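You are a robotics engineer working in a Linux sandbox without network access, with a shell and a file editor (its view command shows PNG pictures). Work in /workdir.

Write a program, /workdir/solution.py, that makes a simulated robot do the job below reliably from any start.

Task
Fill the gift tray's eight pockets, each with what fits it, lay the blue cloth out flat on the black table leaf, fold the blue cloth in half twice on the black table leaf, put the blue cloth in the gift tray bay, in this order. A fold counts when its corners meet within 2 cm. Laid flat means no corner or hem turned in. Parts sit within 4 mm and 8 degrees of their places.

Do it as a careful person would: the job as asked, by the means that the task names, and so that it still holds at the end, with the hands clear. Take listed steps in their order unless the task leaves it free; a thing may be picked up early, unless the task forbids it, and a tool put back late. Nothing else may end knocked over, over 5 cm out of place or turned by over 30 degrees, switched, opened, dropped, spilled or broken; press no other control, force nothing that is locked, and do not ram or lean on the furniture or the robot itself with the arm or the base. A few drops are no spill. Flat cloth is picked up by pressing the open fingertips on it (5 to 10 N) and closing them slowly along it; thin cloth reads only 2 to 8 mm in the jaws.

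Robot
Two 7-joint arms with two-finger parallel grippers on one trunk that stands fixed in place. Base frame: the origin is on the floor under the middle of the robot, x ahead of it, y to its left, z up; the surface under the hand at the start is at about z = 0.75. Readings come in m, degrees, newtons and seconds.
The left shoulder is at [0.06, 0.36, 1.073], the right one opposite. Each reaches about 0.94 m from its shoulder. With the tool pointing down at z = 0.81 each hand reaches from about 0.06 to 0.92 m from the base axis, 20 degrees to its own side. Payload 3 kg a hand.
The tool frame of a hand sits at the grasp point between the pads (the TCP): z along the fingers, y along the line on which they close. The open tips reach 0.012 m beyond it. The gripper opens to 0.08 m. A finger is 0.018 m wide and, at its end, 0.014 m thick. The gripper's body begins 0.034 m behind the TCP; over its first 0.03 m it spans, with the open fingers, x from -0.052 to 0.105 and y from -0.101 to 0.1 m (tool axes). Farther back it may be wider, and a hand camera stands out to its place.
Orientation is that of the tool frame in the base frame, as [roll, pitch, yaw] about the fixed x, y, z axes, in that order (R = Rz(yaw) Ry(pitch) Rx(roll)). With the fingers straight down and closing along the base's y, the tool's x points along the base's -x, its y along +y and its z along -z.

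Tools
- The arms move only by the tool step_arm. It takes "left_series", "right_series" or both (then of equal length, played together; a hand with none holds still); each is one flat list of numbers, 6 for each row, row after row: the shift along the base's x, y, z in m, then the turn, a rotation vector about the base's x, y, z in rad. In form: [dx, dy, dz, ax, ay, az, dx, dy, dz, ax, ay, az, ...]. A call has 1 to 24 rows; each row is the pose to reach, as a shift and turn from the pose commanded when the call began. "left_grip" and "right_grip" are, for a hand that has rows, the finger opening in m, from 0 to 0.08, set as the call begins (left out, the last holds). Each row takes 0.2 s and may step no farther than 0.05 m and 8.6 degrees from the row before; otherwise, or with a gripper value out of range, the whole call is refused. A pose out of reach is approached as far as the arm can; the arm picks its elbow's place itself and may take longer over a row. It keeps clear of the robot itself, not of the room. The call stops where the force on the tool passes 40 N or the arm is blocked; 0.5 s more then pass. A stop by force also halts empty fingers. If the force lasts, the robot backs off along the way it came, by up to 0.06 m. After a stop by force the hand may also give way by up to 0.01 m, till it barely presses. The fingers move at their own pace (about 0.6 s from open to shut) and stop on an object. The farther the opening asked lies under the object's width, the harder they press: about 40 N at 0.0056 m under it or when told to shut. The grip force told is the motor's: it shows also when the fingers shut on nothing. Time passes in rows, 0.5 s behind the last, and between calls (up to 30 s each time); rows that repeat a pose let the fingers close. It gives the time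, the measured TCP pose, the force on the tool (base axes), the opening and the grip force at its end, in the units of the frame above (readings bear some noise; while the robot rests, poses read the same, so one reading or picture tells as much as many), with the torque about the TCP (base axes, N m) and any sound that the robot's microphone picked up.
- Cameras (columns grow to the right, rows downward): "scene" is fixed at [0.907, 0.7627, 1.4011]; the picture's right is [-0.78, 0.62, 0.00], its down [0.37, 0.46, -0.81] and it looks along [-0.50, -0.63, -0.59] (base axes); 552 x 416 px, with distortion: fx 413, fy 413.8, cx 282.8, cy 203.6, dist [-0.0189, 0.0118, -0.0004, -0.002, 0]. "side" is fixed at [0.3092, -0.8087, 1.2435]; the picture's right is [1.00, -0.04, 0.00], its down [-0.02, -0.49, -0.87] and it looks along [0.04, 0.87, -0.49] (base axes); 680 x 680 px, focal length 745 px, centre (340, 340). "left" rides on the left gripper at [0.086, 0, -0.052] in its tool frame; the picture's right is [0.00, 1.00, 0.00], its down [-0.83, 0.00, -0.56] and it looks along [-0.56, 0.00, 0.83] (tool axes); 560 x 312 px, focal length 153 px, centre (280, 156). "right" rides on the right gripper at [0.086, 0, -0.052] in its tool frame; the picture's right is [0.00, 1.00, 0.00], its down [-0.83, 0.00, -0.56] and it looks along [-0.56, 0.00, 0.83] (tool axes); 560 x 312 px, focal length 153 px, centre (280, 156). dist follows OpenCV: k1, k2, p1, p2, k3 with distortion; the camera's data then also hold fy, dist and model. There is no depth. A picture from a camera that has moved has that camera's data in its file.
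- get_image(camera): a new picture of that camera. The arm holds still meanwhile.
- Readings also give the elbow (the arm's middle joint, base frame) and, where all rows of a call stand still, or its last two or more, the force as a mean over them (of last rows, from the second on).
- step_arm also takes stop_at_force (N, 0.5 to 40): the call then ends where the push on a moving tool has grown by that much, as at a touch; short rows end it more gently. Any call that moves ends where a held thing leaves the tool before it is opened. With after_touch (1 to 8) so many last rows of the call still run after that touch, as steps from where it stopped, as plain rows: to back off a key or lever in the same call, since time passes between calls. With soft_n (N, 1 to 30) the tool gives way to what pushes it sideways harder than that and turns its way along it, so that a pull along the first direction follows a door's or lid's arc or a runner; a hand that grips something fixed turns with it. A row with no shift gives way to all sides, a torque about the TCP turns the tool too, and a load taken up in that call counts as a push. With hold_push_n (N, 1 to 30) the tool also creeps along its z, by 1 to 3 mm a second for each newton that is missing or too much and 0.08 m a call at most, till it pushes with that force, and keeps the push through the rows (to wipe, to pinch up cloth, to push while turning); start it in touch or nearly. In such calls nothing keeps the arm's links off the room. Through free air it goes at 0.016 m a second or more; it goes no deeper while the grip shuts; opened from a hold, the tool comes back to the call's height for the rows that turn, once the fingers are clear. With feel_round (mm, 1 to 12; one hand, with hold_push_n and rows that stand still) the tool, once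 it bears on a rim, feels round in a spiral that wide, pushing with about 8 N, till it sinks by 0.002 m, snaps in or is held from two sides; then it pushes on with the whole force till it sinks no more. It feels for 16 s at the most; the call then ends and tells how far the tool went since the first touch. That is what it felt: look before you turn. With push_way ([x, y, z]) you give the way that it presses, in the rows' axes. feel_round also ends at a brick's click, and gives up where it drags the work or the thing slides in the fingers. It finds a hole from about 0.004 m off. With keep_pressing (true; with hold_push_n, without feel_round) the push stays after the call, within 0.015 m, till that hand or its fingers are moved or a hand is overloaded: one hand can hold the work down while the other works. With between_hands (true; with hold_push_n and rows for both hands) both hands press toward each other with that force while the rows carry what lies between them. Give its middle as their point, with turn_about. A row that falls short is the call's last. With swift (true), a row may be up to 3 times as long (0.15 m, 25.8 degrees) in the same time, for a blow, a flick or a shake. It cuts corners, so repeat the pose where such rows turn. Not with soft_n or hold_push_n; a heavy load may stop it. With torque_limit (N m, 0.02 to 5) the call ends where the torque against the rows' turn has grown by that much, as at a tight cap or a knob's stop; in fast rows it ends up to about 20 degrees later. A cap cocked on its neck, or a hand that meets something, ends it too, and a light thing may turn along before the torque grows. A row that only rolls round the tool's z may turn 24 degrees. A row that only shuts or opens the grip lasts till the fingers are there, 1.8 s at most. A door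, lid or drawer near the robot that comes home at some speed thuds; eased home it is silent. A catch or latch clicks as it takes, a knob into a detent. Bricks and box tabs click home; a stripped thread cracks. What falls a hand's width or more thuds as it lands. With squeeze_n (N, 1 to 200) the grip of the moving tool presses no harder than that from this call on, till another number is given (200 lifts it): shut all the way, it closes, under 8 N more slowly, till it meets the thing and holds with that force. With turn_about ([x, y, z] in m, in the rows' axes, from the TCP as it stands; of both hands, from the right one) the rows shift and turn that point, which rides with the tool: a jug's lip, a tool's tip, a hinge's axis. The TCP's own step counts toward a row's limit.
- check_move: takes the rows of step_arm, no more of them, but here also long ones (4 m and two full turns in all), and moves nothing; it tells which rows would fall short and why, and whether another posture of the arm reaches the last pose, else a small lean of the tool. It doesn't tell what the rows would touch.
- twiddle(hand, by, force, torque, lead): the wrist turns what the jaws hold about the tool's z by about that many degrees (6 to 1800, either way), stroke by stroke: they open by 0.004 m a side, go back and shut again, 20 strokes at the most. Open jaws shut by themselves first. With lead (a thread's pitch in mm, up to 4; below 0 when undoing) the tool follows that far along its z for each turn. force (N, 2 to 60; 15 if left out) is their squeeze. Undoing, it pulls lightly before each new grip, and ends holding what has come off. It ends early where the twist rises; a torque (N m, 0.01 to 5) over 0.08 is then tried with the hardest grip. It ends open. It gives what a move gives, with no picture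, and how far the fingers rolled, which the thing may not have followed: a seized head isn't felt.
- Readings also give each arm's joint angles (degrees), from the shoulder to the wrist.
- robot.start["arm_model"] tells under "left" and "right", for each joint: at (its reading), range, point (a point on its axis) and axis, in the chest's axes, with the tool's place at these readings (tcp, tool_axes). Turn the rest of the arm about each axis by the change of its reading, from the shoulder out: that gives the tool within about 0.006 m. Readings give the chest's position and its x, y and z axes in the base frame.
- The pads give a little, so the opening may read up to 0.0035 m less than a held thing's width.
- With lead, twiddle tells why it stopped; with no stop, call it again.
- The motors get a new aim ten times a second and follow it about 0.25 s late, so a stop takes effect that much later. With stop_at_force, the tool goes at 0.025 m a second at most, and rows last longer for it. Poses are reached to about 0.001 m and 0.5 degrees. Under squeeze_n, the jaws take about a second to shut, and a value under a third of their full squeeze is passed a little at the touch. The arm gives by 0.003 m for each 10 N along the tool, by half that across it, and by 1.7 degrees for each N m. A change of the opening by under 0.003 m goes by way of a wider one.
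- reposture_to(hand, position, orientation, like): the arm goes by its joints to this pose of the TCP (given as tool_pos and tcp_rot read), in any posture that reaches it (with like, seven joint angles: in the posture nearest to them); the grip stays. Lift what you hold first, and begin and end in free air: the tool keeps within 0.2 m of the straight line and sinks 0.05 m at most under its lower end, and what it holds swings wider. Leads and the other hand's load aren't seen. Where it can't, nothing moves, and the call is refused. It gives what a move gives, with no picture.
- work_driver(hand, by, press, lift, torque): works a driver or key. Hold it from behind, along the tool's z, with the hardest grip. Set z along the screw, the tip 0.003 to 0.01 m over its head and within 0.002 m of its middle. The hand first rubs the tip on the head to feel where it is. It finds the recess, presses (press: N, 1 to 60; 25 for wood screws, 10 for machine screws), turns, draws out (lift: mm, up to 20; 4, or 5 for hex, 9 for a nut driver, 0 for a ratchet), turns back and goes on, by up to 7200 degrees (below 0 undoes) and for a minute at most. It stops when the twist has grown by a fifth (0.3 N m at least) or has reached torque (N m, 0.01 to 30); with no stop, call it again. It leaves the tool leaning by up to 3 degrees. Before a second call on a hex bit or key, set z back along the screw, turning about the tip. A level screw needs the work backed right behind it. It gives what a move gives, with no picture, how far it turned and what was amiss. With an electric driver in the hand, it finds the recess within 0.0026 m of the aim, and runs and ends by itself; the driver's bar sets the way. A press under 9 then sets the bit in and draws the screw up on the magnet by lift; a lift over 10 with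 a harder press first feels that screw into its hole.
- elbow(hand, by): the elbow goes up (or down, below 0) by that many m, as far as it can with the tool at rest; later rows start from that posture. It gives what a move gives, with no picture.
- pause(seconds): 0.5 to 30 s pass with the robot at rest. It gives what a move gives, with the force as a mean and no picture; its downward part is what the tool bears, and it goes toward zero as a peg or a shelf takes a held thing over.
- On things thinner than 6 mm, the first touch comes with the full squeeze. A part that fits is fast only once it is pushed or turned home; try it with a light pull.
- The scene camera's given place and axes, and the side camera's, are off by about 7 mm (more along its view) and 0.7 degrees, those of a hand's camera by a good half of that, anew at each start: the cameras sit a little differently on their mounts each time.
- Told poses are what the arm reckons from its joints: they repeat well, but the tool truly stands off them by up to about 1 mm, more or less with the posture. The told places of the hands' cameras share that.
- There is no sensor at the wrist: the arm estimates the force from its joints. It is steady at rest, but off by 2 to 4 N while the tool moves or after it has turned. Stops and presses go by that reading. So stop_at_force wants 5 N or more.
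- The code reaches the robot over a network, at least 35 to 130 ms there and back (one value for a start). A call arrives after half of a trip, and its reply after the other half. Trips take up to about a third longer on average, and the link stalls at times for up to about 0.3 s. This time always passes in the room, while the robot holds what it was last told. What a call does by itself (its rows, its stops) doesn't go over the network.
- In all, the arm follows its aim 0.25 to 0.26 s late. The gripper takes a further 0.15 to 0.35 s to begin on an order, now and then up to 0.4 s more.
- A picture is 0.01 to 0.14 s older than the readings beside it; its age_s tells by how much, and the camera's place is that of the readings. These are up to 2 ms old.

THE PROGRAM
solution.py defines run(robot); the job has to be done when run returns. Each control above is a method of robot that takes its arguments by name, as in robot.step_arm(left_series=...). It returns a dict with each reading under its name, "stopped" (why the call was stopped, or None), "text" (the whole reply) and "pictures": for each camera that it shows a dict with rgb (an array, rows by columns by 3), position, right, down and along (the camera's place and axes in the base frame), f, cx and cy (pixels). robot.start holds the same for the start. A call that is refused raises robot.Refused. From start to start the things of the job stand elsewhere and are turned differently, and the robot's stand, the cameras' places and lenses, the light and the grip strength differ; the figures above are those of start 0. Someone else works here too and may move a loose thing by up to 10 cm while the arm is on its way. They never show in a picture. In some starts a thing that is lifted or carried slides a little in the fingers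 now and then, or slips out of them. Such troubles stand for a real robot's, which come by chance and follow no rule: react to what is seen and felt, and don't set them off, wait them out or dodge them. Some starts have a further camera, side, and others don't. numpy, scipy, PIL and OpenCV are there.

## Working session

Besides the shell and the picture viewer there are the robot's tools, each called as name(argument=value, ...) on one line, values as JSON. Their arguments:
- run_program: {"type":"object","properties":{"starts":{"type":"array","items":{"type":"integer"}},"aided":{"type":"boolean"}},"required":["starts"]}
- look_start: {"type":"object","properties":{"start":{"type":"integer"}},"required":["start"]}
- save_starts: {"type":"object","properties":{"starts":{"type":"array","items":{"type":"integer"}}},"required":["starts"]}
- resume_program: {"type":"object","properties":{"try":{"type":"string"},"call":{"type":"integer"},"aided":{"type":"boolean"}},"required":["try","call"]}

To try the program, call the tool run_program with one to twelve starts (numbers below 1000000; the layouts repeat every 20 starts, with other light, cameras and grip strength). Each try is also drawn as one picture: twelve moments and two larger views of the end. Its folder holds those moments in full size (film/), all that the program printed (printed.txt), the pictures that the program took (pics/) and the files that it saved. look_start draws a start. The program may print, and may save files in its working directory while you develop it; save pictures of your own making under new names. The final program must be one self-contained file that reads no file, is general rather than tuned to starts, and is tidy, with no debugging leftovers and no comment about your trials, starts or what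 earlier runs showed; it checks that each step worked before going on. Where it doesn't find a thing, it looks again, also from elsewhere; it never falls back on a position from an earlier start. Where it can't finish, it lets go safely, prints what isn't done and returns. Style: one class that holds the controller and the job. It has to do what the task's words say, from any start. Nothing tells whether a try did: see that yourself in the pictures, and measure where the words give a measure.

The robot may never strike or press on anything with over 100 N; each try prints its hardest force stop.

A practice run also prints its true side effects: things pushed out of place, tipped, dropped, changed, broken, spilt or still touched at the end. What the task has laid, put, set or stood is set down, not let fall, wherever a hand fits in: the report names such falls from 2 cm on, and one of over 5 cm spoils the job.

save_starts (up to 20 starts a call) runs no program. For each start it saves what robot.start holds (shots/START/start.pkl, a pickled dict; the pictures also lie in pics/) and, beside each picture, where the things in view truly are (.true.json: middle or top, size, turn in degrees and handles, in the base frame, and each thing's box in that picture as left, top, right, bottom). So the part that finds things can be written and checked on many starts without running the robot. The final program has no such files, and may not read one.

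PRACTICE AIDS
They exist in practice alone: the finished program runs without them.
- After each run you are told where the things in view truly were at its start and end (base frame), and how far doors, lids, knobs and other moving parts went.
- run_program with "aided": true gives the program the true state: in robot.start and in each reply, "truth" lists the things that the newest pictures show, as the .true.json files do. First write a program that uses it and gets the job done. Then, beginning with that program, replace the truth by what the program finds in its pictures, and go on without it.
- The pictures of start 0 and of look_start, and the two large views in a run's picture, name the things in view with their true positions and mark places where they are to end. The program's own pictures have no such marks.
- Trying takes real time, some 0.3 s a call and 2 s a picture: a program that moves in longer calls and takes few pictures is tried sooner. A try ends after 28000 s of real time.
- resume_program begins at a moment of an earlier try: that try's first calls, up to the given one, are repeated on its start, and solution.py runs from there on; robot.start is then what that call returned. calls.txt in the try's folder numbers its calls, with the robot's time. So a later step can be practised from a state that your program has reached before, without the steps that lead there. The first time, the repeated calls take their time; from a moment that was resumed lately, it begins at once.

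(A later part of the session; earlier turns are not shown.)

```bash
cd /workdir; cat src/d_see.py src/e_find.py
```

```text
    # ------------------------------------------------------------------ pictures

    def look(self, hand):
        """A picture from the hand, with its colours scaled so that the black leaf reads (1, 1, 1)."""
        picture = self.robot.get_image(camera=hand)["pictures"][hand]
        rgb = np.asarray(picture["rgb"], np.float32)
        sample = cv2.blur(rgb, (5, 5))[:200:3, ::3].reshape(-1, 3)
        grey = sample[np.ptp(sample, axis=1) <= 0.25 * sample.max(1)]
        level = grey.sum(1)
        rgb = rgb / np.maximum(grey[level <= 1.6 * np.percentile(level, 25)].mean(0), 1)
        return Record(hand=hand, rgb=rgb, hsv=cv2.cvtColor(cv2.GaussianBlur(rgb, (0, 0), 0.7), cv2.COLOR_RGB2HSV),
                      axes=np.c_[picture["right"], picture["down"], picture["along"]],
                      place=np.array(picture["position"]), f=picture["f"],
                      centre=np.array([picture["cx"], picture["cy"]]) - 0.5,
                      tool=self.measured(hand), gap=self.gap(hand))

    def camera(self, view):
        """The camera's axes and place, corrected for the way that it sits on its mount."""
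        mount = self.mount[view.hand]
        return view.axes @ cv2.Rodrigues(np.radians(mount[:3]))[0], view.place + view.axes @ mount[3:]

    def project(self, view, points):
        axes, place = self.camera(view)
        own = (points - place) @ axes
        return own[..., :2] / np.maximum(own[..., 2:], 0.005) * view.f + view.centre

    def shade(self, view, solids=()):
        """The pixels that the gripper or one of the convex solids covers."""
        place, turn = view.tool
        finger = np.r_[self.box((-0.011, 0.011), (0, 0.015), (TIP,)), self.box((-0.012, 0.012), (0, 0.03), (-0.04,))]
        gripper = [(finger + [0, view.gap / 2, 0]) * [1, side, 1] for side in (-1, 1)]
        gripper.append(self.box((-0.03, 0.03), (-0.11, 0.11), (-0.036, -0.06)))
        mask = np.zeros(view.rgb.shape[:2], np.uint8)
        for solid in [turn.apply(piece) + place for piece in gripper] + list(solids):
            cv2.fillConvexPoly(mask, cv2.convexHull(self.project(view, solid).round().astype(np.int32)), 1)
        return cv2.dilate(mask, np.ones((5, 5), np.uint8))

    @staticmethod
    def likeness(view, colour):
        """From 0 to 1 for each pixel: how well it has the colour."""
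        (hue0, hue1), (sat0, sat1), (dim, bright) = colour
        hue, sat, value = cv2.split(view.hsv)
        fits = ((hue - hue0) % 360 <= hue1 - hue0) & (sat >= sat0) & (sat <= sat1)
        return fits * np.clip((value - dim) / (bright - dim), 0, 1)

    @staticmethod
    def bare(view):
        """The pixels that look like the black leaf."""
        return (view.hsv[..., 2] < 1.7) & (view.hsv[..., 1] < 0.3)

    @staticmethod
    def grid(centre, size, cell):
        """The spots of a map of the table; x runs down its rows, y along them."""
        xs, ys = (c + cell * np.arange(-(s / 2 // cell), s / 2 // cell + 1) for c, s in zip(centre, size))
        return np.dstack(np.meshgrid(xs, ys, indexing="ij"))

    def chart(self, view, image, spots, z, unseen=0.0):
        """Redraws an image of the view as a map of the level z."""
        pixels = self.project(view, np.dstack([spots, np.full(spots.shape[:2], z)])).astype(np.float32)
        image = image.astype(np.float32)
        image[self.shade(view) > 0] = unseen
        return cv2.remap(image, pixels, None, cv2.INTER_LINEAR, borderValue=unseen)

    def outside(self, spots, centre, size, yaw=0.0):
        """How far each spot lies outside the rectangle; below 0 within it."""
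        own = (spots - centre[:2]) @ np.c_[self.heading(yaw), self.heading(yaw + 90)]
        return (np.abs(own) - np.asarray(size[:2]) / 2).max(-1)

    @staticmethod
    def contrast(chart, within, around):
        """For each spot of a map: its mean within a shape set there, less its mean around the shape."""
        kernel = within / within.sum() - around / around.sum()
        return cv2.filter2D(chart, -1, kernel.astype(np.float32), borderType=cv2.BORDER_CONSTANT)

    # ------------------------------------------------------------------ fitting outlines

    @staticmethod
    def body(name):
        """Points that span the part's body with its rounded edges, in its own frame."""
        part = PARTS[name]
        half, arc = np.array(part.body) / 2 - part.edge, np.radians([0, 30, 60, 90])
        if part.turns:
            corner = half + part.edge * np.array([[np.cos(a) * np.cos(b), np.sin(a) * np.cos(b), np.sin(b)]
                                                  for a in arc for b in arc])
        else:
            corner = np.array([[r * np.cos(a), r * np.sin(a), z] for a in np.radians(range(0, 91, 10))
                               for r, z in half[1:] + part.edge * np.c_[np.cos(arc), np.sin(arc)]])
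        return np.vstack([corner * signs for signs in product((-1, 1), repeat=3)]) + [0, 0, part.body[2] / 2]

    def nose(self, name):
        length, _, height = PARTS[name].body
        reach, thick = PARTS[name].nose
        return self.box((0, reach), (-thick / 2, thick / 2), (-thick / 2, thick / 2)) + [length / 2, 0, height / 2]

    def solids(self, name, pose):
        pieces = [self.body(name)] + ([self.nose(name)] if PARTS[name].nose else [])
        return [self.to_base(pose, piece) for piece in pieces]

    @staticmethod
    def along(corners, spacing):
        """Evenly spaced points on a closed polygon, and the polygon's direction at each."""
        sides = np.roll(corners, -1, 0) - corners
        lengths = np.linalg.norm(sides, axis=1)
        marks = np.arange(spacing / 2, lengths.sum(), spacing)
        which = np.searchsorted(np.cumsum(lengths), marks)
        ways = sides[which] / lengths[which, None]
        return corners[which] + ways * (marks - (np.cumsum(lengths) - lengths)[which])[:, None], ways

    def part_outline(self, name, pose, view, sunk):
        """The silhouette of the part's body above the level sunk, passing over the root of its nose: points and directions."""
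        body, (length, _, height) = self.body(name), PARTS[name].body
        pixels = self.project(view, self.to_base(pose, body)).astype(np.float32)
        points, ways = self.along(body[cv2.convexHull(pixels, clockwise=True, returnPoints=False).ravel()], 0.0015)
        shown = np.ones(len(points), bool)
        if PARTS[name].nose:
            thick, aside = PARTS[name].nose[1], np.abs(points[:, 1])
            under = (points[:, 0] > length / 2 - 0.004) & (points[:, 2] < 0.7 * height)
            root = under & (aside < 0.3 * thick - 0.001)
            points[root, 0], points[root, 2] = length / 2, (height + thick) / 2
            shown = ~under | root | (aside > 0.7 * thick + 0.001)
        shown &= points[:, 2] >= sunk
        return points[shown], ways[shown]

    def tray_outline(self, pose, view, held=()):
        """The rims of the foam and its pockets: points, directions, and the solids that may hide them."""
        foam = self.box((-FOAM_X, FOAM_X), FOAM_Y, (FOAM_TOP,))[[0, 2, 3, 1]]
        points, ways = self.along(foam, 0.004)
        eye = self.to_own(pose, self.camera(view)[1])
        behind_wall = (np.cross(ways, eye - points)[:, 2] < 0) & (ways[:, 0] > -0.5)
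        points[behind_wall, 2] = TRAY_RIM
        rims, solids = [(points, ways)], list(held)
        for name, part in PARTS.items():
            x, y = (part.body[0] + (part.nose or (0,))[0]) / 2 + 0.001, part.body[1] / 2 + 0.001
            middle = np.r_[part.pocket, 0]
            if name in self.packed:
                block = self.box((-x, x), (-y, y), (FOAM_TOP - TRAY_FLOOR, part.body[2])) if part.turns else self.body(name)
                solids.append(self.to_base(pose, block + middle + [0, 0, TRAY_FLOOR]))
            elif part.turns:
                rims.append(self.along(self.box((-x, x), (-y, y), (FOAM_TOP,))[[0, 1, 3, 2]] + middle, 0.004))
            else:
                ring = np.array([np.r_[self.heading(-a) * x, FOAM_TOP] for a in range(0, 360, 10)])
                rims.append(self.along(ring + middle, 0.004))
        return *(np.vstack(column) for column in zip(*rims)), solids

    def find_edges(self, view, pose, outline, reach, bright):
        """Looks for an edge across the outline at each of its points, up to reach pixels away.

        The thing lies to the left of its outline. It is brighter than what is beside it, or else
        is told from that by its colour.
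        """
        points, ways, solids = outline(pose, view)
        pixels = self.project(view, self.to_base(pose, points))
        shown = ndimage.map_coordinates(self.shade(view, solids), pixels.T[::-1], order=0, cval=1) == 0
        points, ways, pixels = points[shown], ways[shown], pixels[shown]
        if len(points) < 8:
            return None
        tangents = self.project(view, self.to_base(pose, points + 1e-4 * ways)) - pixels
        normals = tangents[:, ::-1] * [-1, 1] / np.maximum(np.linalg.norm(tangents, axis=1), 1e-9)[:, None]
        offsets = np.arange(-reach - 0.75, reach + 0.76, 0.125)
        lines = (pixels[:, None] + normals[:, None] * offsets[:, None]).astype(np.float32)
        profiles = cv2.remap(cv2.GaussianBlur(view.rgb, (0, 0), 0.5), lines, None, cv2.INTER_CUBIC,
                             borderMode=cv2.BORDER_REPLICATE)
        if bright:
            tint = np.tile([1.0, 1.0, 0.0], (len(points), 1))
        else:
            tint = np.median(profiles[:, 0], axis=0) - profiles[:, -4:].mean(1)
            tint -= 0.75 * tint.mean(1, keepdims=True)
        levels = np.einsum("ijk,ik->ij", profiles, tint / np.maximum(np.linalg.norm(tint, axis=1), 1e-6)[:, None])
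        drops, offsets = levels[:, :-12] - levels[:, 12:], offsets[6:-6]
        best = (drops * np.exp(-(offsets / reach) ** 2 / (2 if reach > 3 else 20))).argmax(1)
        found = (drops.max(1) > 0.12) & (np.abs(offsets[best]) < reach)
        return Record(view=view, points=points[found], normals=normals[found], count=len(points),
                      pixels=(pixels + normals * offsets[best, None])[found])

    def fit(self, views, outline, pose, play, reaches=(5, 3, 2), bright=False, mount_play=None, seeds=None):
        """Moves the outline onto the edges in the views; with mount_play, the camera on its mount too.

        play tells how far the pose may be off, along and about the thing's own axes; seeds tell
        where the thing seems to be in each view. Returns the pose and the share of the outline
        that lies on an edge in the worst view.
        """
        hand, start, share = views[0].hand, np.array(pose, float), 0.0
        play = np.r_[play, np.zeros(6) if mount_play is None else mount_play]
        mount, free = self.mount[hand].copy(), np.flatnonzero(play)

        def apply(values):
            change = np.zeros(11)
            change[free] = values * play[free]
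            self.mount[hand] = mount + change[5:]
            return np.r_[self.to_base(start, change[:3]), start[3:] + change[3:5]]

        def misses(values, matches):
            at = apply(values)
            return [((self.project(m.view, self.to_base(at, m.points)) - m.pixels) * m.normals).sum(1) for m in matches]

        values = np.zeros(len(free))
        for reach in reaches:
            poses, seeds = seeds or [apply(values)] * len(views), None
            matches = [self.find_edges(view, at, outline, reach, bright) for view, at in zip(views, poses)]
            matches = [match for match in matches if match]
            if not matches:
                return apply(0 * values), 0.0
            values = least_squares(lambda v: np.concatenate(misses(v, matches) + [np.tile(v / 4, 16)]), values,
                                   loss="cauchy", f_scale=reach / 3).x
            share = min((np.abs(miss) < 1.2).sum() / m.count for miss, m in zip(misses(values, matches), matches))
        return apply(values), share

    def fit_part(self, name, views, pose, play=(0.01, 0.01, 0, 10, 0), sunk=-1.0, hidden=(), **options):
        play = np.multiply(play, [1, 1, 1, PARTS[name].turns > 0, PARTS[name].turns > 0])
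        return self.fit(views, lambda at, view: (*self.part_outline(name, at, view, sunk), hidden), pose, play, **options)

    def fit_tray(self, views, pose, held=(), **options):
        return self.fit(views, lambda at, view: self.tray_outline(at, view, held), pose, (0.01, 0.01, 0, 4, 0),
                        bright=True, **options)

    # ------------------------------------------------------------------ finding things

    def spot_leaf(self, views):
        """The middle of the black leaf."""
        spots = self.grid((0.5, 0), (0.76, 1.8), 0.004)
        dark = np.where(spots[..., 1] > 0, *(self.chart(view, self.bare(view), spots, TABLE, 0.5) for view in views))
        out = self.outside(self.grid((0, 0), LEAF + 0.06, 0.004), np.zeros(2), LEAF)
        score = self.contrast(dark, (out < 0) & (out > -0.03), out > 0)
        return spots.reshape(-1, 2)[score.argmax()] if score.max() > 0.25 else None

    def spot_tray(self, view, near=None):
        """The tray's pose from one picture: anywhere on the leaf, or close to the pose near."""
        if near is None:
            spots, yaws, least = self.grid((self.leaf[0], view.place[1]), (0.6, 1.1), 0.004), range(-180, 180, 4), 0.8
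        else:
            spots, yaws, least = self.grid(near[:2], (0.44, 0.44), 0.004), [near[3]], 0.3
        foam, blue = (self.chart(view, self.likeness(view, colour), spots, TABLE + FOAM_TOP, 0.4)
                      for colour in (FOAM_COLOUR, TRAY_COLOUR))
        window, best = self.grid((0, 0), (0.38, 0.38), 0.004), (least, None)
        for yaw in yaws:
            out = self.outside(window, np.zeros(2), TRAY, yaw)
            bay = window @ self.heading(yaw + 90) > FOAM_Y[1]
            ring = (out > 0.002) & (out < 0.02)
            score = self.contrast(foam, (out < -0.002) & ~bay, ring | (out < 0) & bay)
            score += self.contrast(blue, (out < 0) & bay, ring | (out < 0) & ~bay)
            if score.max() > best[0]:
                best = score.max(), np.r_[spots.reshape(-1, 2)[score.argmax()], TABLE, yaw, 0]
        if best[1] is None:
            return None
        unmoved = near is not None and np.linalg.norm((best[1] - near)[:2]) < 0.006
        return self.fit_tray([view], near if unmoved else best[1], reaches=(5, 3, 2))[0]

    def spot_part(self, name, view, centre, size, wary=False):
        """The likeliest pose of the part within that area, and a score from 0 to 1."""
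        part, spots = PARTS[name], self.grid(centre, size, 0.002)
        z = TABLE + 0.9 * part.body[2]
        doubt = self.near_bottle(view, spots, z) if name == "screw vial" else 0
        if wary:
            doubt = doubt + 0.25 * (self.outside(spots, self.leaf, LEAF) > 0)
            doubt += 0.2 * (self.outside(spots, self.tray, TRAY, self.tray[3]) < 0)
            doubt += sum(0.08 * (np.linalg.norm(spots - tried[:2], axis=2) < 0.03) for _, tried in self.failed[name])
        chart = self.chart(view, self.likeness(view, part.colour), spots, z)
        chart = cv2.morphologyEx(chart, cv2.MORPH_CLOSE, np.ones((5, 5), np.uint8))
        window, best = self.grid((0, 0), (0.1, 0.1), 0.002), (-1, None)
        for yaw in np.arange(0, 360 / part.turns, 7.5) if part.turns else [0]:
            if part.turns:
                out = self.outside(window, np.zeros(2), part.body, yaw)
            else:
                out = np.linalg.norm(window, axis=2) - part.body[0] / 2
            score = self.contrast(chart, out < 0, (out > 0.002) & (out < 0.01)) - doubt
            if score.max() > best[0]:
                best = score.max(), np.r_[spots.reshape(-1, 2)[score.argmax()], TABLE, yaw, 0]
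        return best[1], best[0]

    def near_bottle(self, view, spots, z):
        """A penalty for grey things that join the bottle: its cap looks much like the vial."""
        bottle = self.chart(view, self.likeness(view, PARTS["cleaner bottle"].colour), spots, z) > 0.5
        return 0.4 * ndimage.binary_dilation(ndimage.binary_opening(bottle, iterations=2), np.ones((3, 3)), 9)

    def point_nose(self, name, pose, view):
        """The pose, turned round if the part's nose is at the other end."""
        if not PARTS[name].nose:
            return pose
        (length, _, height), (reach, thick) = PARTS[name].body, PARTS[name].nose
        xs, z = length / 2 + reach * np.linspace(0.3, 0.85, 12), [(height + thick) / 2]
        aside = thick / 2 + np.linspace(0.003, 0.007, 7)
        strips = np.array([self.box(xs, ys, z) for ys in (thick * np.linspace(-0.3, 0.3, 7), aside, -aside)])

        def stands_out(turn):
            pixels = self.project(view, self.to_base(pose + [0, 0, 0, turn, 0], strips)).astype(np.float32)
            on, *beside = np.median(cv2.remap(view.rgb, pixels, None, cv2.INTER_LINEAR), axis=1)
            coloured = max(0, np.ptp(on) - 0.3 * on.max())
            if name == "lens brush":
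                step = min(abs((on - off).mean()) + 3 * np.ptp(on - off) for off in beside)
                return step - 2 * max(0, on.max() - 1.7) - 3 * coloured
            return min(abs((on - off).mean()) for off in beside) - 3 * coloured

        turn = max((0, 180), key=lambda end: max(stands_out(end + error) for error in range(-6, 7)))
        return pose + [0, 0, 0, turn, 0]

    def find_leaf_and_tray(self):
        for x, height in ((0.5, 0.45), (0.4, 0.5), (0.6, 0.4)):
            self.travel({hand: self.lookout(hand, (x, 0.3 * SIDE[hand]), height) for hand in HANDS}, grip=0.08)
            views = [self.look(hand) for hand in HANDS]
            self.leaf = self.spot_leaf(views)
            if self.leaf is not None:
                self.tray = self.spot_tray(views[1])
                return self.find_tray()
        raise RuntimeError("the black table leaf was not found")

    def find_tray(self):
        """Looks for the tray from above where it was, then from elsewhere."""
        spots = [(self.leaf[0], y) for y in (-0.35, -0.1, -0.55, 0.15)]
        for spot in spots if self.tray is None else [self.tray[:2]] + spots:
            self.travel({"right": self.lookout("right", spot, 0.28)})
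            pose = self.spot_tray(self.look("right"))
            if pose is not None:
                self.tray = pose
                return
        raise RuntimeError("the gift tray was not found")

    def calibrate_right(self):
        """Learns how the right camera sits on its mount from views of the foam from all round."""
        for _ in range(3):
            middle, views = self.to_base(self.tray, [0, np.mean(FOAM_Y), 0])[:2], []
            for yaw, aside, z in ((0, 0.1, 0.11), (-75, 0, 0.08), (0, -0.1, 0.11), (105, 0, 0.08)):
                spot = middle + 0.03 * self.heading(yaw) + [0, aside]
                point = self.in_reach("right", spot)
                lean = 20 * (yaw == 0 and np.linalg.norm(point - spot) > 0.005)
                self.go("right", self.hand_pose("right", np.r_[point, TABLE + z], yaw, lean), rest=1)
                views.append(self.look("right"))
            seeds = [self.spot_tray(view, self.tray) for view in views]
            if all(seed is not None for seed in seeds):
                pose, share = self.fit_tray(views, self.tray, reaches=(3, 3, 2), seeds=seeds,
                                            mount_play=[0.5] * 3 + [0.005] * 3)
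                if share > 0.7:
                    self.tray = pose
                    return
            self.mount["right"] = np.zeros(6)
            self.find_tray()
        raise RuntimeError("the pockets could not be measured")

    def calibrate_left(self, name, pose):
        """Learns the left camera's offset on its mount from two opposite views of a part."""
        views = []
        for yaw in (-90, 90):
            self.travel({"left": self.lookout("left", pose, 0.18, yaw)})
            views.append(self.look("left"))
        seeds = [self.spot_part(name, view, pose[:2], (0.12, 0.12))[0] for view in views]
        seeds = [np.r_[seed[:3], self.wrap(seed[3], pose[3], 360 / (PARTS[name].turns or 360)), 0] for seed in seeds]
        _, share = self.fit_part(name, views, pose, seeds=seeds, mount_play=[0, 0, 0, 0.005, 0.005, 0.003])
        if share < 0.6:
            self.mount["left"] = np.zeros(6)

    def survey(self, attempt=0):
        """Looks over the whole leaf with both hands and notes where each part seems to be."""
        x, height = self.leaf[0] + (0, 0.06, -0.06)[attempt % 3], (0.34, 0.3, 0.38)[attempt % 3]
        best = dict.fromkeys(PARTS, (None, 0.3))
        for ys in ((0.16, -0.36), (0.44, -0.1)):
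            self.travel({hand: self.lookout(hand, (x, y + self.leaf[1]), height) for hand, y in zip(HANDS, ys)}, grip=0.08)
            for view, name in product([self.look(hand) for hand in HANDS], PARTS):
                found = self.spot_part(name, view, (self.leaf[0] + 0.04, view.place[1]), (0.46, 0.48), wary=True)
                best[name] = max(best[name], found, key=lambda candidate: candidate[1])
        self.seen = {name: pose for name, (pose, _) in best.items() if pose is not None}
```

```bash
cd /workdir; cat src/f_parts.py src/g_cloth_see.py
```

```text
    # ------------------------------------------------------------------ the parts

    def seat(self, name, turn=0.0):
        """The pose of the part's body in its pocket, turned by that much against the tray."""
        part = PARTS[name]
        spot = part.pocket - self.heading(turn) * (part.nose or (0,))[0] / 2
        return np.r_[self.to_base(self.tray, np.r_[spot, TRAY_FLOOR]), self.tray[3] + turn, 0]

    def holding_pose(self, hand, name, pose, grip):
        """Where the hand is when it holds the part, lying at that pose, by its top."""
        z = pose[2] + PARTS[name].body[2] - GRIP_DEPTH + self.heading(abs(grip.lean)) @ (TIP, 0.005)
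        return self.hand_pose(hand, np.r_[pose[:2], z], pose[3] + grip.turn, grip.lean)

    def grip_strain(self, hand, name, pose, grip):
        held = self.holding_pose(hand, name, pose, grip)
        return max(self.strain(hand, held), self.strain(hand, held + HOVER))

    def clutter(self, name, pose, view):
        """The spots round a part where the fingers would meet the cloth or another part."""
        spots = self.grid(pose[:2], (0.14, 0.14), 0.002)
        colours = [CLOTH_COLOUR] + [part.colour for other, part in PARTS.items() if other != name]
        chart = self.chart(view, np.max([self.likeness(view, colour) for colour in colours], 0), spots, TABLE + 0.015)
        return spots[(chart > 0.6) & (self.outside(spots, pose, PARTS[name].body, pose[3]) > 0.002)]

    def grips(self, hand, name, pose, clutter):
        """The ways in which that hand can pick the part up, each with a cost."""
        part = PARTS[name]
        for turn, lean in product(range(0, 360, 180 if part.nose else 90 if part.turns else 15), LEANS):
            grip = Record(hand=hand, turn=turn, lean=lean, width=part.body[1 - turn // 90 % 2])
            strain = self.grip_strain(hand, name, pose, grip)
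            if strain < 1:
                yaw = pose[3] + turn
                crowd = np.clip(0.004 - self.outside(clutter, pose, (0.018, grip.width + 0.042), yaw), 0, 0.008).sum()
                palm = self.to_base(np.r_[pose[:3], yaw, 0], self.box((-0.06, 0.03), (-0.1, 0.1), (0,)))
                beyond = max(0, palm[:, 0].max() - self.leaf[0] - LEAF[0] / 2 - 0.03)
                grip.cost = 4 * strain + abs(lean) / 10 + 20 * crowd + 60 * beyond + abs(self.wrap(yaw, 20) - 20) / 400
                grip.cost += sum(0.2 + 0.6 * (abs(self.wrap(tried[3] - yaw)) < 40) + 0.3 * (tried[4] == lean)
                                 for by, tried in self.failed[name] if by == hand)
                yield grip

    def seats(self, name, grip):
        """The turns against the tray with which the right hand can set the part in, each after its cost."""
        part = PARTS[name]
        for jaws, half in product(part.jaws, (0, 180)):
            turn = (jaws + half - grip.turn) % 360
            strain = self.grip_strain("right", name, self.seat(name, turn), grip)
            if strain < 1 and grip.lean >= -8 and (not part.turns or turn % (360 // part.turns) == 0):
                yield 4 * strain + 0.3 * (jaws != part.jaws[0]) + 2 * bool(part.nose and turn), turn

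    def plan_grip(self, name, pose, clutter):
        """The best grip: one that takes the part to its pocket, or one that first moves it to a better spot."""
        least = min((cost + abs(lean) / 10 for turn, lean in product(range(0, 360, 90), LEANS)
                     for cost, _ in self.seats(name, Record(turn=turn, lean=lean))), default=0)
        plans = []
        for hand in HANDS:
            for grip in self.grips(hand, name, pose, clutter):
                ways = [(least + 1.2, None)] + (list(self.seats(name, grip)) if hand == "right" else [])
                plans += [Record(**{**vars(grip), "cost": grip.cost + cost, "seat": turn}) for cost, turn in ways]
        direct = [plan for plan in plans if plan.seat is not None and self.moved.count(name) > 1]
        return min(direct or plans, key=lambda plan: plan.cost, default=None)

    def inspect(self, name, hand, yaw):
        """Looks down on where the part was seen. Returns its pose and the view, or None."""
        self.make_room(hand)
        for _ in range(3):
            self.travel({hand: self.lookout(hand, self.seen[name], 0.18, yaw)}, grip=0.08, rest=1)
            view = self.look(hand)
            pose, score = self.spot_part(name, view, self.seen[name][:2], (0.3, 0.3))
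            if score < 0.5:
                break
            moved = np.linalg.norm(pose[:2] - self.seen[name][:2])
            self.seen[name] = pose
            if moved < 0.03:
                pose = self.point_nose(name, self.fit_part(name, [view], pose)[0], view)
                return pose, view
        del self.seen[name]
        return None

    def pick(self, name):
        """Picks the part up. Returns the grip, or None if the hand is still empty."""
        grip, view = self.plan_grip(name, self.seen[name], np.zeros((0, 2))), None
        for _ in range(2):
            if grip and (view is None or view.hand != grip.hand):
                found = self.inspect(name, grip.hand, np.clip(self.wrap(self.seen[name][3] + grip.turn), -45, 90))
                if not found:
                    return None
                pose, view = found
                if grip.hand == "left" and not self.mount["left"].any():
                    self.calibrate_left(name, pose)
                    pose = self.fit_part(name, [view], pose, reaches=(7, 4, 2))[0]
                grip = self.plan_grip(name, pose, self.clutter(name, pose, view))
        if not grip:
            self.push_into_reach(self.seen.pop(name))
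            return None
        if grip.seat is None:
            grip.spot = self.free_spot(grip.hand)
        above = self.holding_pose(grip.hand, name, pose, grip) + HOVER
        if view.hand == grip.hand and self.travel({grip.hand: above}, grip=grip.width + 0.014, rest=1):
            pose = self.measure(name, pose, [view, self.look(grip.hand)])
            if pose is not None and self.close_on(name, pose, grip):
                return grip
        self.failed[name].append((grip.hand, above))
        if len(self.failed[name]) % 2 == 0:
            del self.seen[name]
        return None

    def push_into_reach(self, pose):
        """Pushes a part ahead that lies too close under a shoulder to be gripped."""
        hand = "left" if pose[1] > 0 else "right"
        if np.linalg.norm(pose[:2] - self.shoulder(hand)[:2]) < 0.3:
            behind = np.r_[pose[:2] - [0.035, 0], TOUCH + 0.005, 0, 35]
            self.make_room(hand)
            self.travel({hand: behind + [0.1, 0, 0.06, 0, 0]}, grip=0.012)
            self.go(hand, behind + HOVER, behind, behind + [0.09, 0, 0, 0, 0], step=0.02, stop_at_force=12)

    def measure(self, name, pose, views):
        """The part's exact pose from a view from above and a slanting one; None if they disagree."""
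        on_leaf, share = self.fit_part(name, views, self.at_height(pose, TABLE + 0.001))
        if share < 0.7:
            seeds = [pose, np.r_[self.spot_part(name, views[1], pose[:2], (0.14, 0.14))[0][:3], pose[3:]]]
            raised, better = self.fit_part(name, views, pose, (0.01, 0.01, 0.03, 10, 15), seeds=seeds, reaches=(6, 4, 3, 2))
            if better > 0.6 and TABLE + 0.002 < raised[2] < TABLE + 0.035:
                return raised
        return self.at_height(on_leaf, TABLE) if share > 0.55 else None

    def close_on(self, name, pose, grip):
        """Goes down on the part, shuts the fingers, notes how it lies between them, and lifts."""
        hand, held = grip.hand, self.holding_pose(grip.hand, name, pose, grip)
        held[3] = self.wrap(held[3], self.pose[hand][3])
        if self.lower(hand, held + HOVER / 3) and self.lower(hand, held, step=0.005, stop_at_force=9):
            self.go(hand, grip=0, squeeze_n=200)
            grip.pose, grip.tool = pose, np.r_[self.measured(hand)[0], self.pose[hand][3:]]
            grip.sight = self.sight(name, grip, self.look(hand))
            if grip.sight is not None and abs(grip.sight) < 0.007:
                return self.go(hand, held + HOVER / 2, step=0.007) or self.go(hand, held + HOVER)
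            self.go(hand, grip=grip.width + 0.014)
        self.go(hand, self.at_height(self.pose[hand], TRAVEL))
        return False

    def carried(self, grip):
        """The pose of the held part if it has not slid."""
        now = np.r_[self.measured(grip.hand)[0], self.pose[grip.hand][3:]]
        return np.r_[self.to_base(now, self.to_own(grip.tool, grip.pose[:3]) * [1, 0, 1]), now[3] - grip.turn, 0]

    def sight(self, name, grip, view):
        """How far the held part seems shifted from where it should be; None if it is gone."""
        if abs(self.gap(grip.hand) + 0.0015 - grip.width) > 0.003:
            return None
        expected = self.carried(grip)
        beyond = self.to_base(self.pose[grip.hand], self.box((0.012, 0.06), (-0.03, 0.03), (-0.004, 0.02)))
        pose, share = self.fit_part(name, [view], expected, (0.005, 0.005, 0, 0, 0), hidden=[beyond], reaches=(7, 4, 2.5))
        return (pose - expected)[:2] @ self.heading(self.pose[grip.hand][3]) if share > 0.4 else None

    def holds(self, name, grip, view):
        """Whether the part is still in the fingers the way it was gripped."""
        sight = self.sight(name, grip, view)
        return sight is not None and abs(sight - grip.sight) < 0.0011 * max(2, self.moved.count(name) + 1)

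    def free_spot(self, hand):
        """A bare spot on the leaf that both hands reach."""
        self.make_room(hand)
        self.travel({hand: self.lookout(hand, (self.leaf[0], 0.12), 0.3)})
        view, spots = self.look(hand), self.grid((self.leaf[0], 0.1), (0.4, 0.8), 0.004)
        bare = (self.chart(view, self.bare(view), spots, TABLE) > 0.5) & (self.outside(spots, self.leaf, LEAF) < -0.01)
        room = 0.004 * ndimage.distance_transform_edt(bare & (self.outside(spots, self.tray, TRAY, self.tray[3]) > 0))
        far = np.max([np.linalg.norm(spots - self.shoulder(h)[:2], axis=2) for h in HANDS], 0)
        score = np.minimum(room, 0.075) - 0.05 * far - np.maximum(far - 0.73, 0)
        return spots.reshape(-1, 2)[score.argmax()]

    def set_down(self, name, grip):
        """Sets the held part back, or on its new spot, turned so that the right hand can pack it from there."""
        hand, pose = grip.hand, grip.pose
        if grip.seat is None:
            poses = [np.r_[grip.spot, TABLE, self.tray[3] + turn, 0] for turn in (0, 180, 90, 270)]
            pose = min(poses, key=lambda at: round(self.grip_strain(hand, name, at, grip), 1))
        held = self.holding_pose(hand, name, pose, grip)
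        self.travel({hand: held + HOVER / 2})
        self.go(hand, held - HOVER / 40, step=0.004, stop_at_force=6)
        self.go(hand, grip=grip.width + 0.014)
        self.go(hand, self.at_height(self.pose[hand], TRAVEL))
        self.seen[name] = pose
        self.moved.append(name)

    def insert(self, name, grip):
        """Carries the held part to its pocket and sets it in. Tells whether it did."""
        hand = grip.hand
        for _ in range(3):
            held = self.holding_pose(hand, name, self.seat(name, grip.seat), grip)
            if not self.travel({hand: held + HOVER}, rest=1):
                return False
            view = self.look(hand)
            if not self.holds(name, grip, view):
                return False
            pose, share = self.fit_tray([view], self.tray, self.solids(name, self.carried(grip)), reaches=(4, 2))
            if share > 0.65:
                self.tray = pose
                break
            self.find_tray()
        else:
            return False
        goal = self.holding_pose(hand, name, self.seat(name, grip.seat), grip)
        goal[3] = self.wrap(goal[3], held[3])
        goal[:2] -= self.carried(grip)[:2] - self.measured(hand)[0][:2]
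        if not self.sink(name, goal):
            return False
        self.go(hand, grip=grip.width + 0.0035)
        self.go(hand, self.pose[hand] + HOVER / 2, held + HOVER, rest=1)
        return True

    def sink(self, name, goal):
        """Lowers the held part into its pocket, feeling round for it if the part lands on the rim."""
        hand, over = "right", goal[2] + FOAM_TOP - TRAY_FLOOR + 0.003
        tips = self.heading(abs(goal[4])) @ (TIP, 0.009) + 0.0012
        lowest = max(goal[2], TABLE + tips + (FOAM_TOP if PARTS[name].nose else TRAY_RIM))
        for shift in ((0, 0), (2, 0), (-2, 0), (0, 1.5), (0, -1.5), (4, 0), (-4, 0), (2, 1.5), (-2, -1.5)):
            if not self.settle(hand, np.r_[self.to_base(goal, np.r_[shift, 0] / 1000)[:2], over, goal[3:]]) or self.empty(hand):
                return False
            for _ in range(2):
                self.lower(hand, self.at_height(self.pose[hand], lowest), step=0.002, stop_at_force=6)
                if self.measured(hand)[0][2] < lowest + 0.0012:
                    return True
            if self.measured(hand)[0][2] < goal[2] + (0.0025 if PARTS[name].nose else 0.004):
                return True
            self.go(hand, self.at_height(self.pose[hand], over))
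        return False

    def seated(self, name, view):
        """Whether the view from above shows the part in its pocket."""
        part = PARTS[name]
        for turn in (0, 180) if part.nose else (0,):
            seat = self.seat(name, turn)
            pose, share = self.fit_part(name, [view], seat, (0.005, 0.005, 0, 5, 0), FOAM_TOP - TRAY_FLOOR, reaches=(2,))
            patch, z = self.grid(seat[:2], (0.016, 0.016), 0.002), seat[2] + part.body[2]
            colour = self.likeness(view, part.colour)
            if name in ("hook box", "screw vial"):
                colour = self.likeness(view, ((90, 375), (0, 0.45), (1.2, 2)))
            if (share > 0.5 and self.chart(view, colour, patch, z).mean() > 0.3
                    and np.linalg.norm((pose - seat)[:2]) < 0.0035 and abs(pose[3] - seat[3]) < 6
                    and self.point_nose(name, seat, view)[3] == seat[3]):
                return True
        return False

    def check_pockets(self, names):
        """Looks down on the foam and notes which of these parts sit in their pockets."""
        self.make_room("right")
        doubted = set(names)
        self.packed |= doubted
        for aside in (0, 0.025, -0.025):
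            spot = self.to_base(self.tray, (0, np.mean(FOAM_Y), 0)) + [-0.03, aside, 0]
            self.travel({"right": self.lookout("right", spot, 0.175)}, grip=0.08, rest=1)
            view = self.look("right")
            pose = self.spot_tray(view, self.tray)
            if pose is None or self.fit_tray([view], pose, reaches=(2,))[1] < 0.55:
                self.find_tray()
                continue
            self.tray = pose
            doubted = {name for name in doubted if not self.seated(name, view)}
            if not doubted:
                break
        self.packed -= doubted

    def pack(self, name):
        """One try at bringing the part nearer to its pocket or into it."""
        grip = self.pick(name)
        if not grip:
            return
        del self.seen[name]
        if grip.seat is not None and (self.insert(name, grip) or self.empty(grip.hand)):
            self.check_pockets([name])
        elif not self.empty(grip.hand):
            self.set_down(name, grip)

    def fill_pockets(self):
        """Packs each part that is not in its pocket, till one look at the tray shows them all there."""
        surveys = 0
        for _ in range(3):
            for name, _ in product(PARTS, range(8)):
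                if name not in self.packed and name not in self.seen:
                    self.survey(surveys)
                    surveys += 1
                if name not in self.packed and name in self.seen:
                    self.pack(name)
            self.check_pockets(PARTS)
            self.seen = {}
            if len(self.packed) == len(PARTS):
                return
        raise RuntimeError("no pocket holds the " + " or the ".join(name for name in PARTS if name not in self.packed))

    # ------------------------------------------------------------------ seeing the cloth

    def cloth_mask(self, view, spots, z=TABLE + 0.002):
        """The spots that the cloth covers on the leaf, as the view shows it."""
        blue = self.chart(view, view.rgb[..., 2] - view.rgb[..., 0], spots, z)
        sure = self.chart(view, self.likeness(view, CLOTH_COLOUR), spots, z) > 0.5
        tray = self.to_base(self.tray, self.box(*np.outer(TRAY / 2 + 0.002, (-1, 1)), (0, TRAY_RIM)))
        free = self.chart(view, self.shade(view, [tray]), spots, z) < 0.5
        sure &= free & (self.outside(spots, self.leaf, LEAF) < 0)
        if not sure.any():
            return sure
        blobs, count = ndimage.label(ndimage.binary_opening(free & (blue > 0.45 * np.median(blue[sure])), iterations=2))
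        largest = np.bincount(blobs[sure], minlength=count + 2)[1:].argmax() + 1
        return ndimage.binary_fill_holes(blobs == largest)

    def trace(self, mask, spots):
        """The shape in a map of 1 mm cells: its area, middle, outline (anticlockwise) and tips, and the rectangle
        round it: centre, size (the shorter side first) and yaw (of the shorter side)."""
        contour = max(cv2.findContours(mask.astype(np.uint8), cv2.RETR_EXTERNAL, cv2.CHAIN_APPROX_NONE)[0], key=len)
        ring = ndimage.gaussian_filter1d(spots[contour[:, 0, 1], contour[:, 0, 0]], 1, axis=0, mode="wrap")
        outline = self.along(ring, 0.001)[0]
        centre, size, yaw = cv2.minAreaRect((outline * 1000).astype(np.float32))
        return Record(mask=mask, spots=spots, area=mask.sum() * 1e-6, middle=spots[mask].mean(0), outline=outline,
                      tips=self.tips(outline), centre=np.array(centre) / 1000, size=np.sort(size) / 1000,
                      yaw=yaw + 90 * (size[0] > size[1]))

    def tips(self, outline):
        """The points of an outline that may be corners, each with how blunt and crooked it is."""
        ahead, behind = np.roll(outline, -14, 0) - outline, np.roll(outline, 14, 0) - outline
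        angles = (self.bearing(behind.T) - self.bearing(ahead.T)) % 360
        tips = []
        for index in np.flatnonzero((angles < 135) & (angles == ndimage.minimum_filter1d(angles, 29, mode="wrap"))):
            arms = [outline.take(index + way * np.arange(5, 27), 0, mode="wrap") for way in (1, -1)]
            lines = [np.polyfit(np.arange(len(arm)), arm, 1) for arm in arms]
            ways = [slope / np.linalg.norm(slope) for slope, _ in lines]
            angle = (self.bearing(ways[1]) - self.bearing(ways[0])) % 360
            if 25 < angle < 135:
                place = lines[0][1] + ways[0] * np.linalg.solve(np.c_[ways[0], -ways[1]], lines[1][1] - lines[0][1])[0]
                blunt = np.linalg.norm(outline - place, axis=1).min()
                crooked = sum(np.std(arm @ [-way[1], way[0]]) for arm, way in zip(arms, ways))
                inward = self.bearing(ways[0] + ways[1])
                radius = blunt / (1 / np.sin(np.radians(angle / 2)) - 1)
                faults = (angle - 92) / 10, (78 - angle) / 20, (radius - 0.007) / 0.003, (crooked - 0.0005) / 0.0004
                tips.append(Record(index=index, place=place + max(0, blunt - 0.002) * self.heading(inward), angle=angle,
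                                   inward=inward, doubt=np.maximum(faults, 0).sum()))
        for outward in (-120, -60, 60, 120):
            index = (outline @ self.heading(outward)).argmax()
            if all(np.linalg.norm(tip.place - outline[index]) > 0.03 for tip in tips):
                tips.append(Record(index=index, place=outline[index], angle=135, inward=outward + 180, doubt=6))
        return tips

    def corners(self, cloth, ahead):
        """Where the sides of a nearly rectangular cloth meet: ahead right, ahead left, behind left, behind right."""
        lines = []
        for side in self.wrap(cloth.yaw, ahead, 90) + np.arange(-90, 270, 90):
            out, along = self.heading(side), self.heading(side + 90)
            across, depth = (cloth.outline - cloth.centre) @ along, (cloth.outline - cloth.centre) @ out
            own = (depth > depth.max() - 0.025) & (np.abs(across) < across.max() - 0.018)
            slope, level = np.polyfit(across[own], depth[own], 1)
            lines.append(np.r_[out - slope * along, level])
        meetings = np.stack([lines, np.roll(lines, -1, 0)], 1)
        return cloth.centre + np.linalg.solve(meetings[..., :2], meetings[..., 2:])[..., 0]

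    def find_tip(self, cloth, place, inward):
        """The tip of the cloth that is most like one expected at that place."""
        return min(cloth.tips, key=lambda tip: (np.linalg.norm(tip.place - place) / 0.015 + min(tip.doubt, 4) / 2
                                                + abs(self.wrap(tip.inward - inward)) / 30))

    @staticmethod
    def fills(cloth, least, most, share):
        """Whether the cloth's shape is a rectangle of a size between these two."""
        return bool((cloth.size > least).all() and (cloth.size < most).all() and cloth.area > share * cloth.size.prod())

    @staticmethod
    def is_spread(cloth):
        return cloth.area > 0.78 * CLOTH ** 2 and cloth.size[1] < CLOTH + 0.025

    def is_flat(self, cloth):
        corners = [tip for tip in cloth.tips if tip.doubt < 3 and np.linalg.norm(tip.place - cloth.centre) > 0.66 * CLOTH]
        return len(corners) == 4 and cloth.area > 0.94 * CLOTH ** 2 and self.fills(cloth, CLOTH - 0.009, CLOTH + 0.016, 0.92)

    def is_strip(self, cloth):
        return self.fills(cloth, (CLOTH / 2 - 0.01, CLOTH - 0.01), (CLOTH / 2 + 0.01, CLOTH + 0.014), 0.9)

    def is_square(self, cloth):
        return self.fills(cloth, CLOTH / 2 - 0.012, CLOTH / 2 + 0.014, 0.87)

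    def see_cloth(self):
        """Looks down on the cloth, searching the leaf for it if need be, and returns its shape."""
        self.make_room("right")
        places = [self.cloth_at] + [self.leaf + [0, y] for y in (0, 0.3, -0.3)]
        for _ in range(7):
            if not places:
                break
            place = places.pop(0)
            self.travel({"right": self.lookout("right", place, 0.32)}, grip=0.08, rest=1)
            self.straighten("right")
            spots = self.grid((self.leaf[0], place[1]), (0.5, 0.8), 0.001)
            mask = self.cloth_mask(self.look("right"), spots)
            if mask.sum() > 4000:
                cloth = self.trace(mask, spots)
                self.cloth_at = cloth.middle
                if np.linalg.norm(cloth.middle - place) < 0.06:
                    return cloth
                places.insert(0, cloth.middle)
        raise RuntimeError("the blue cloth was not found")
```

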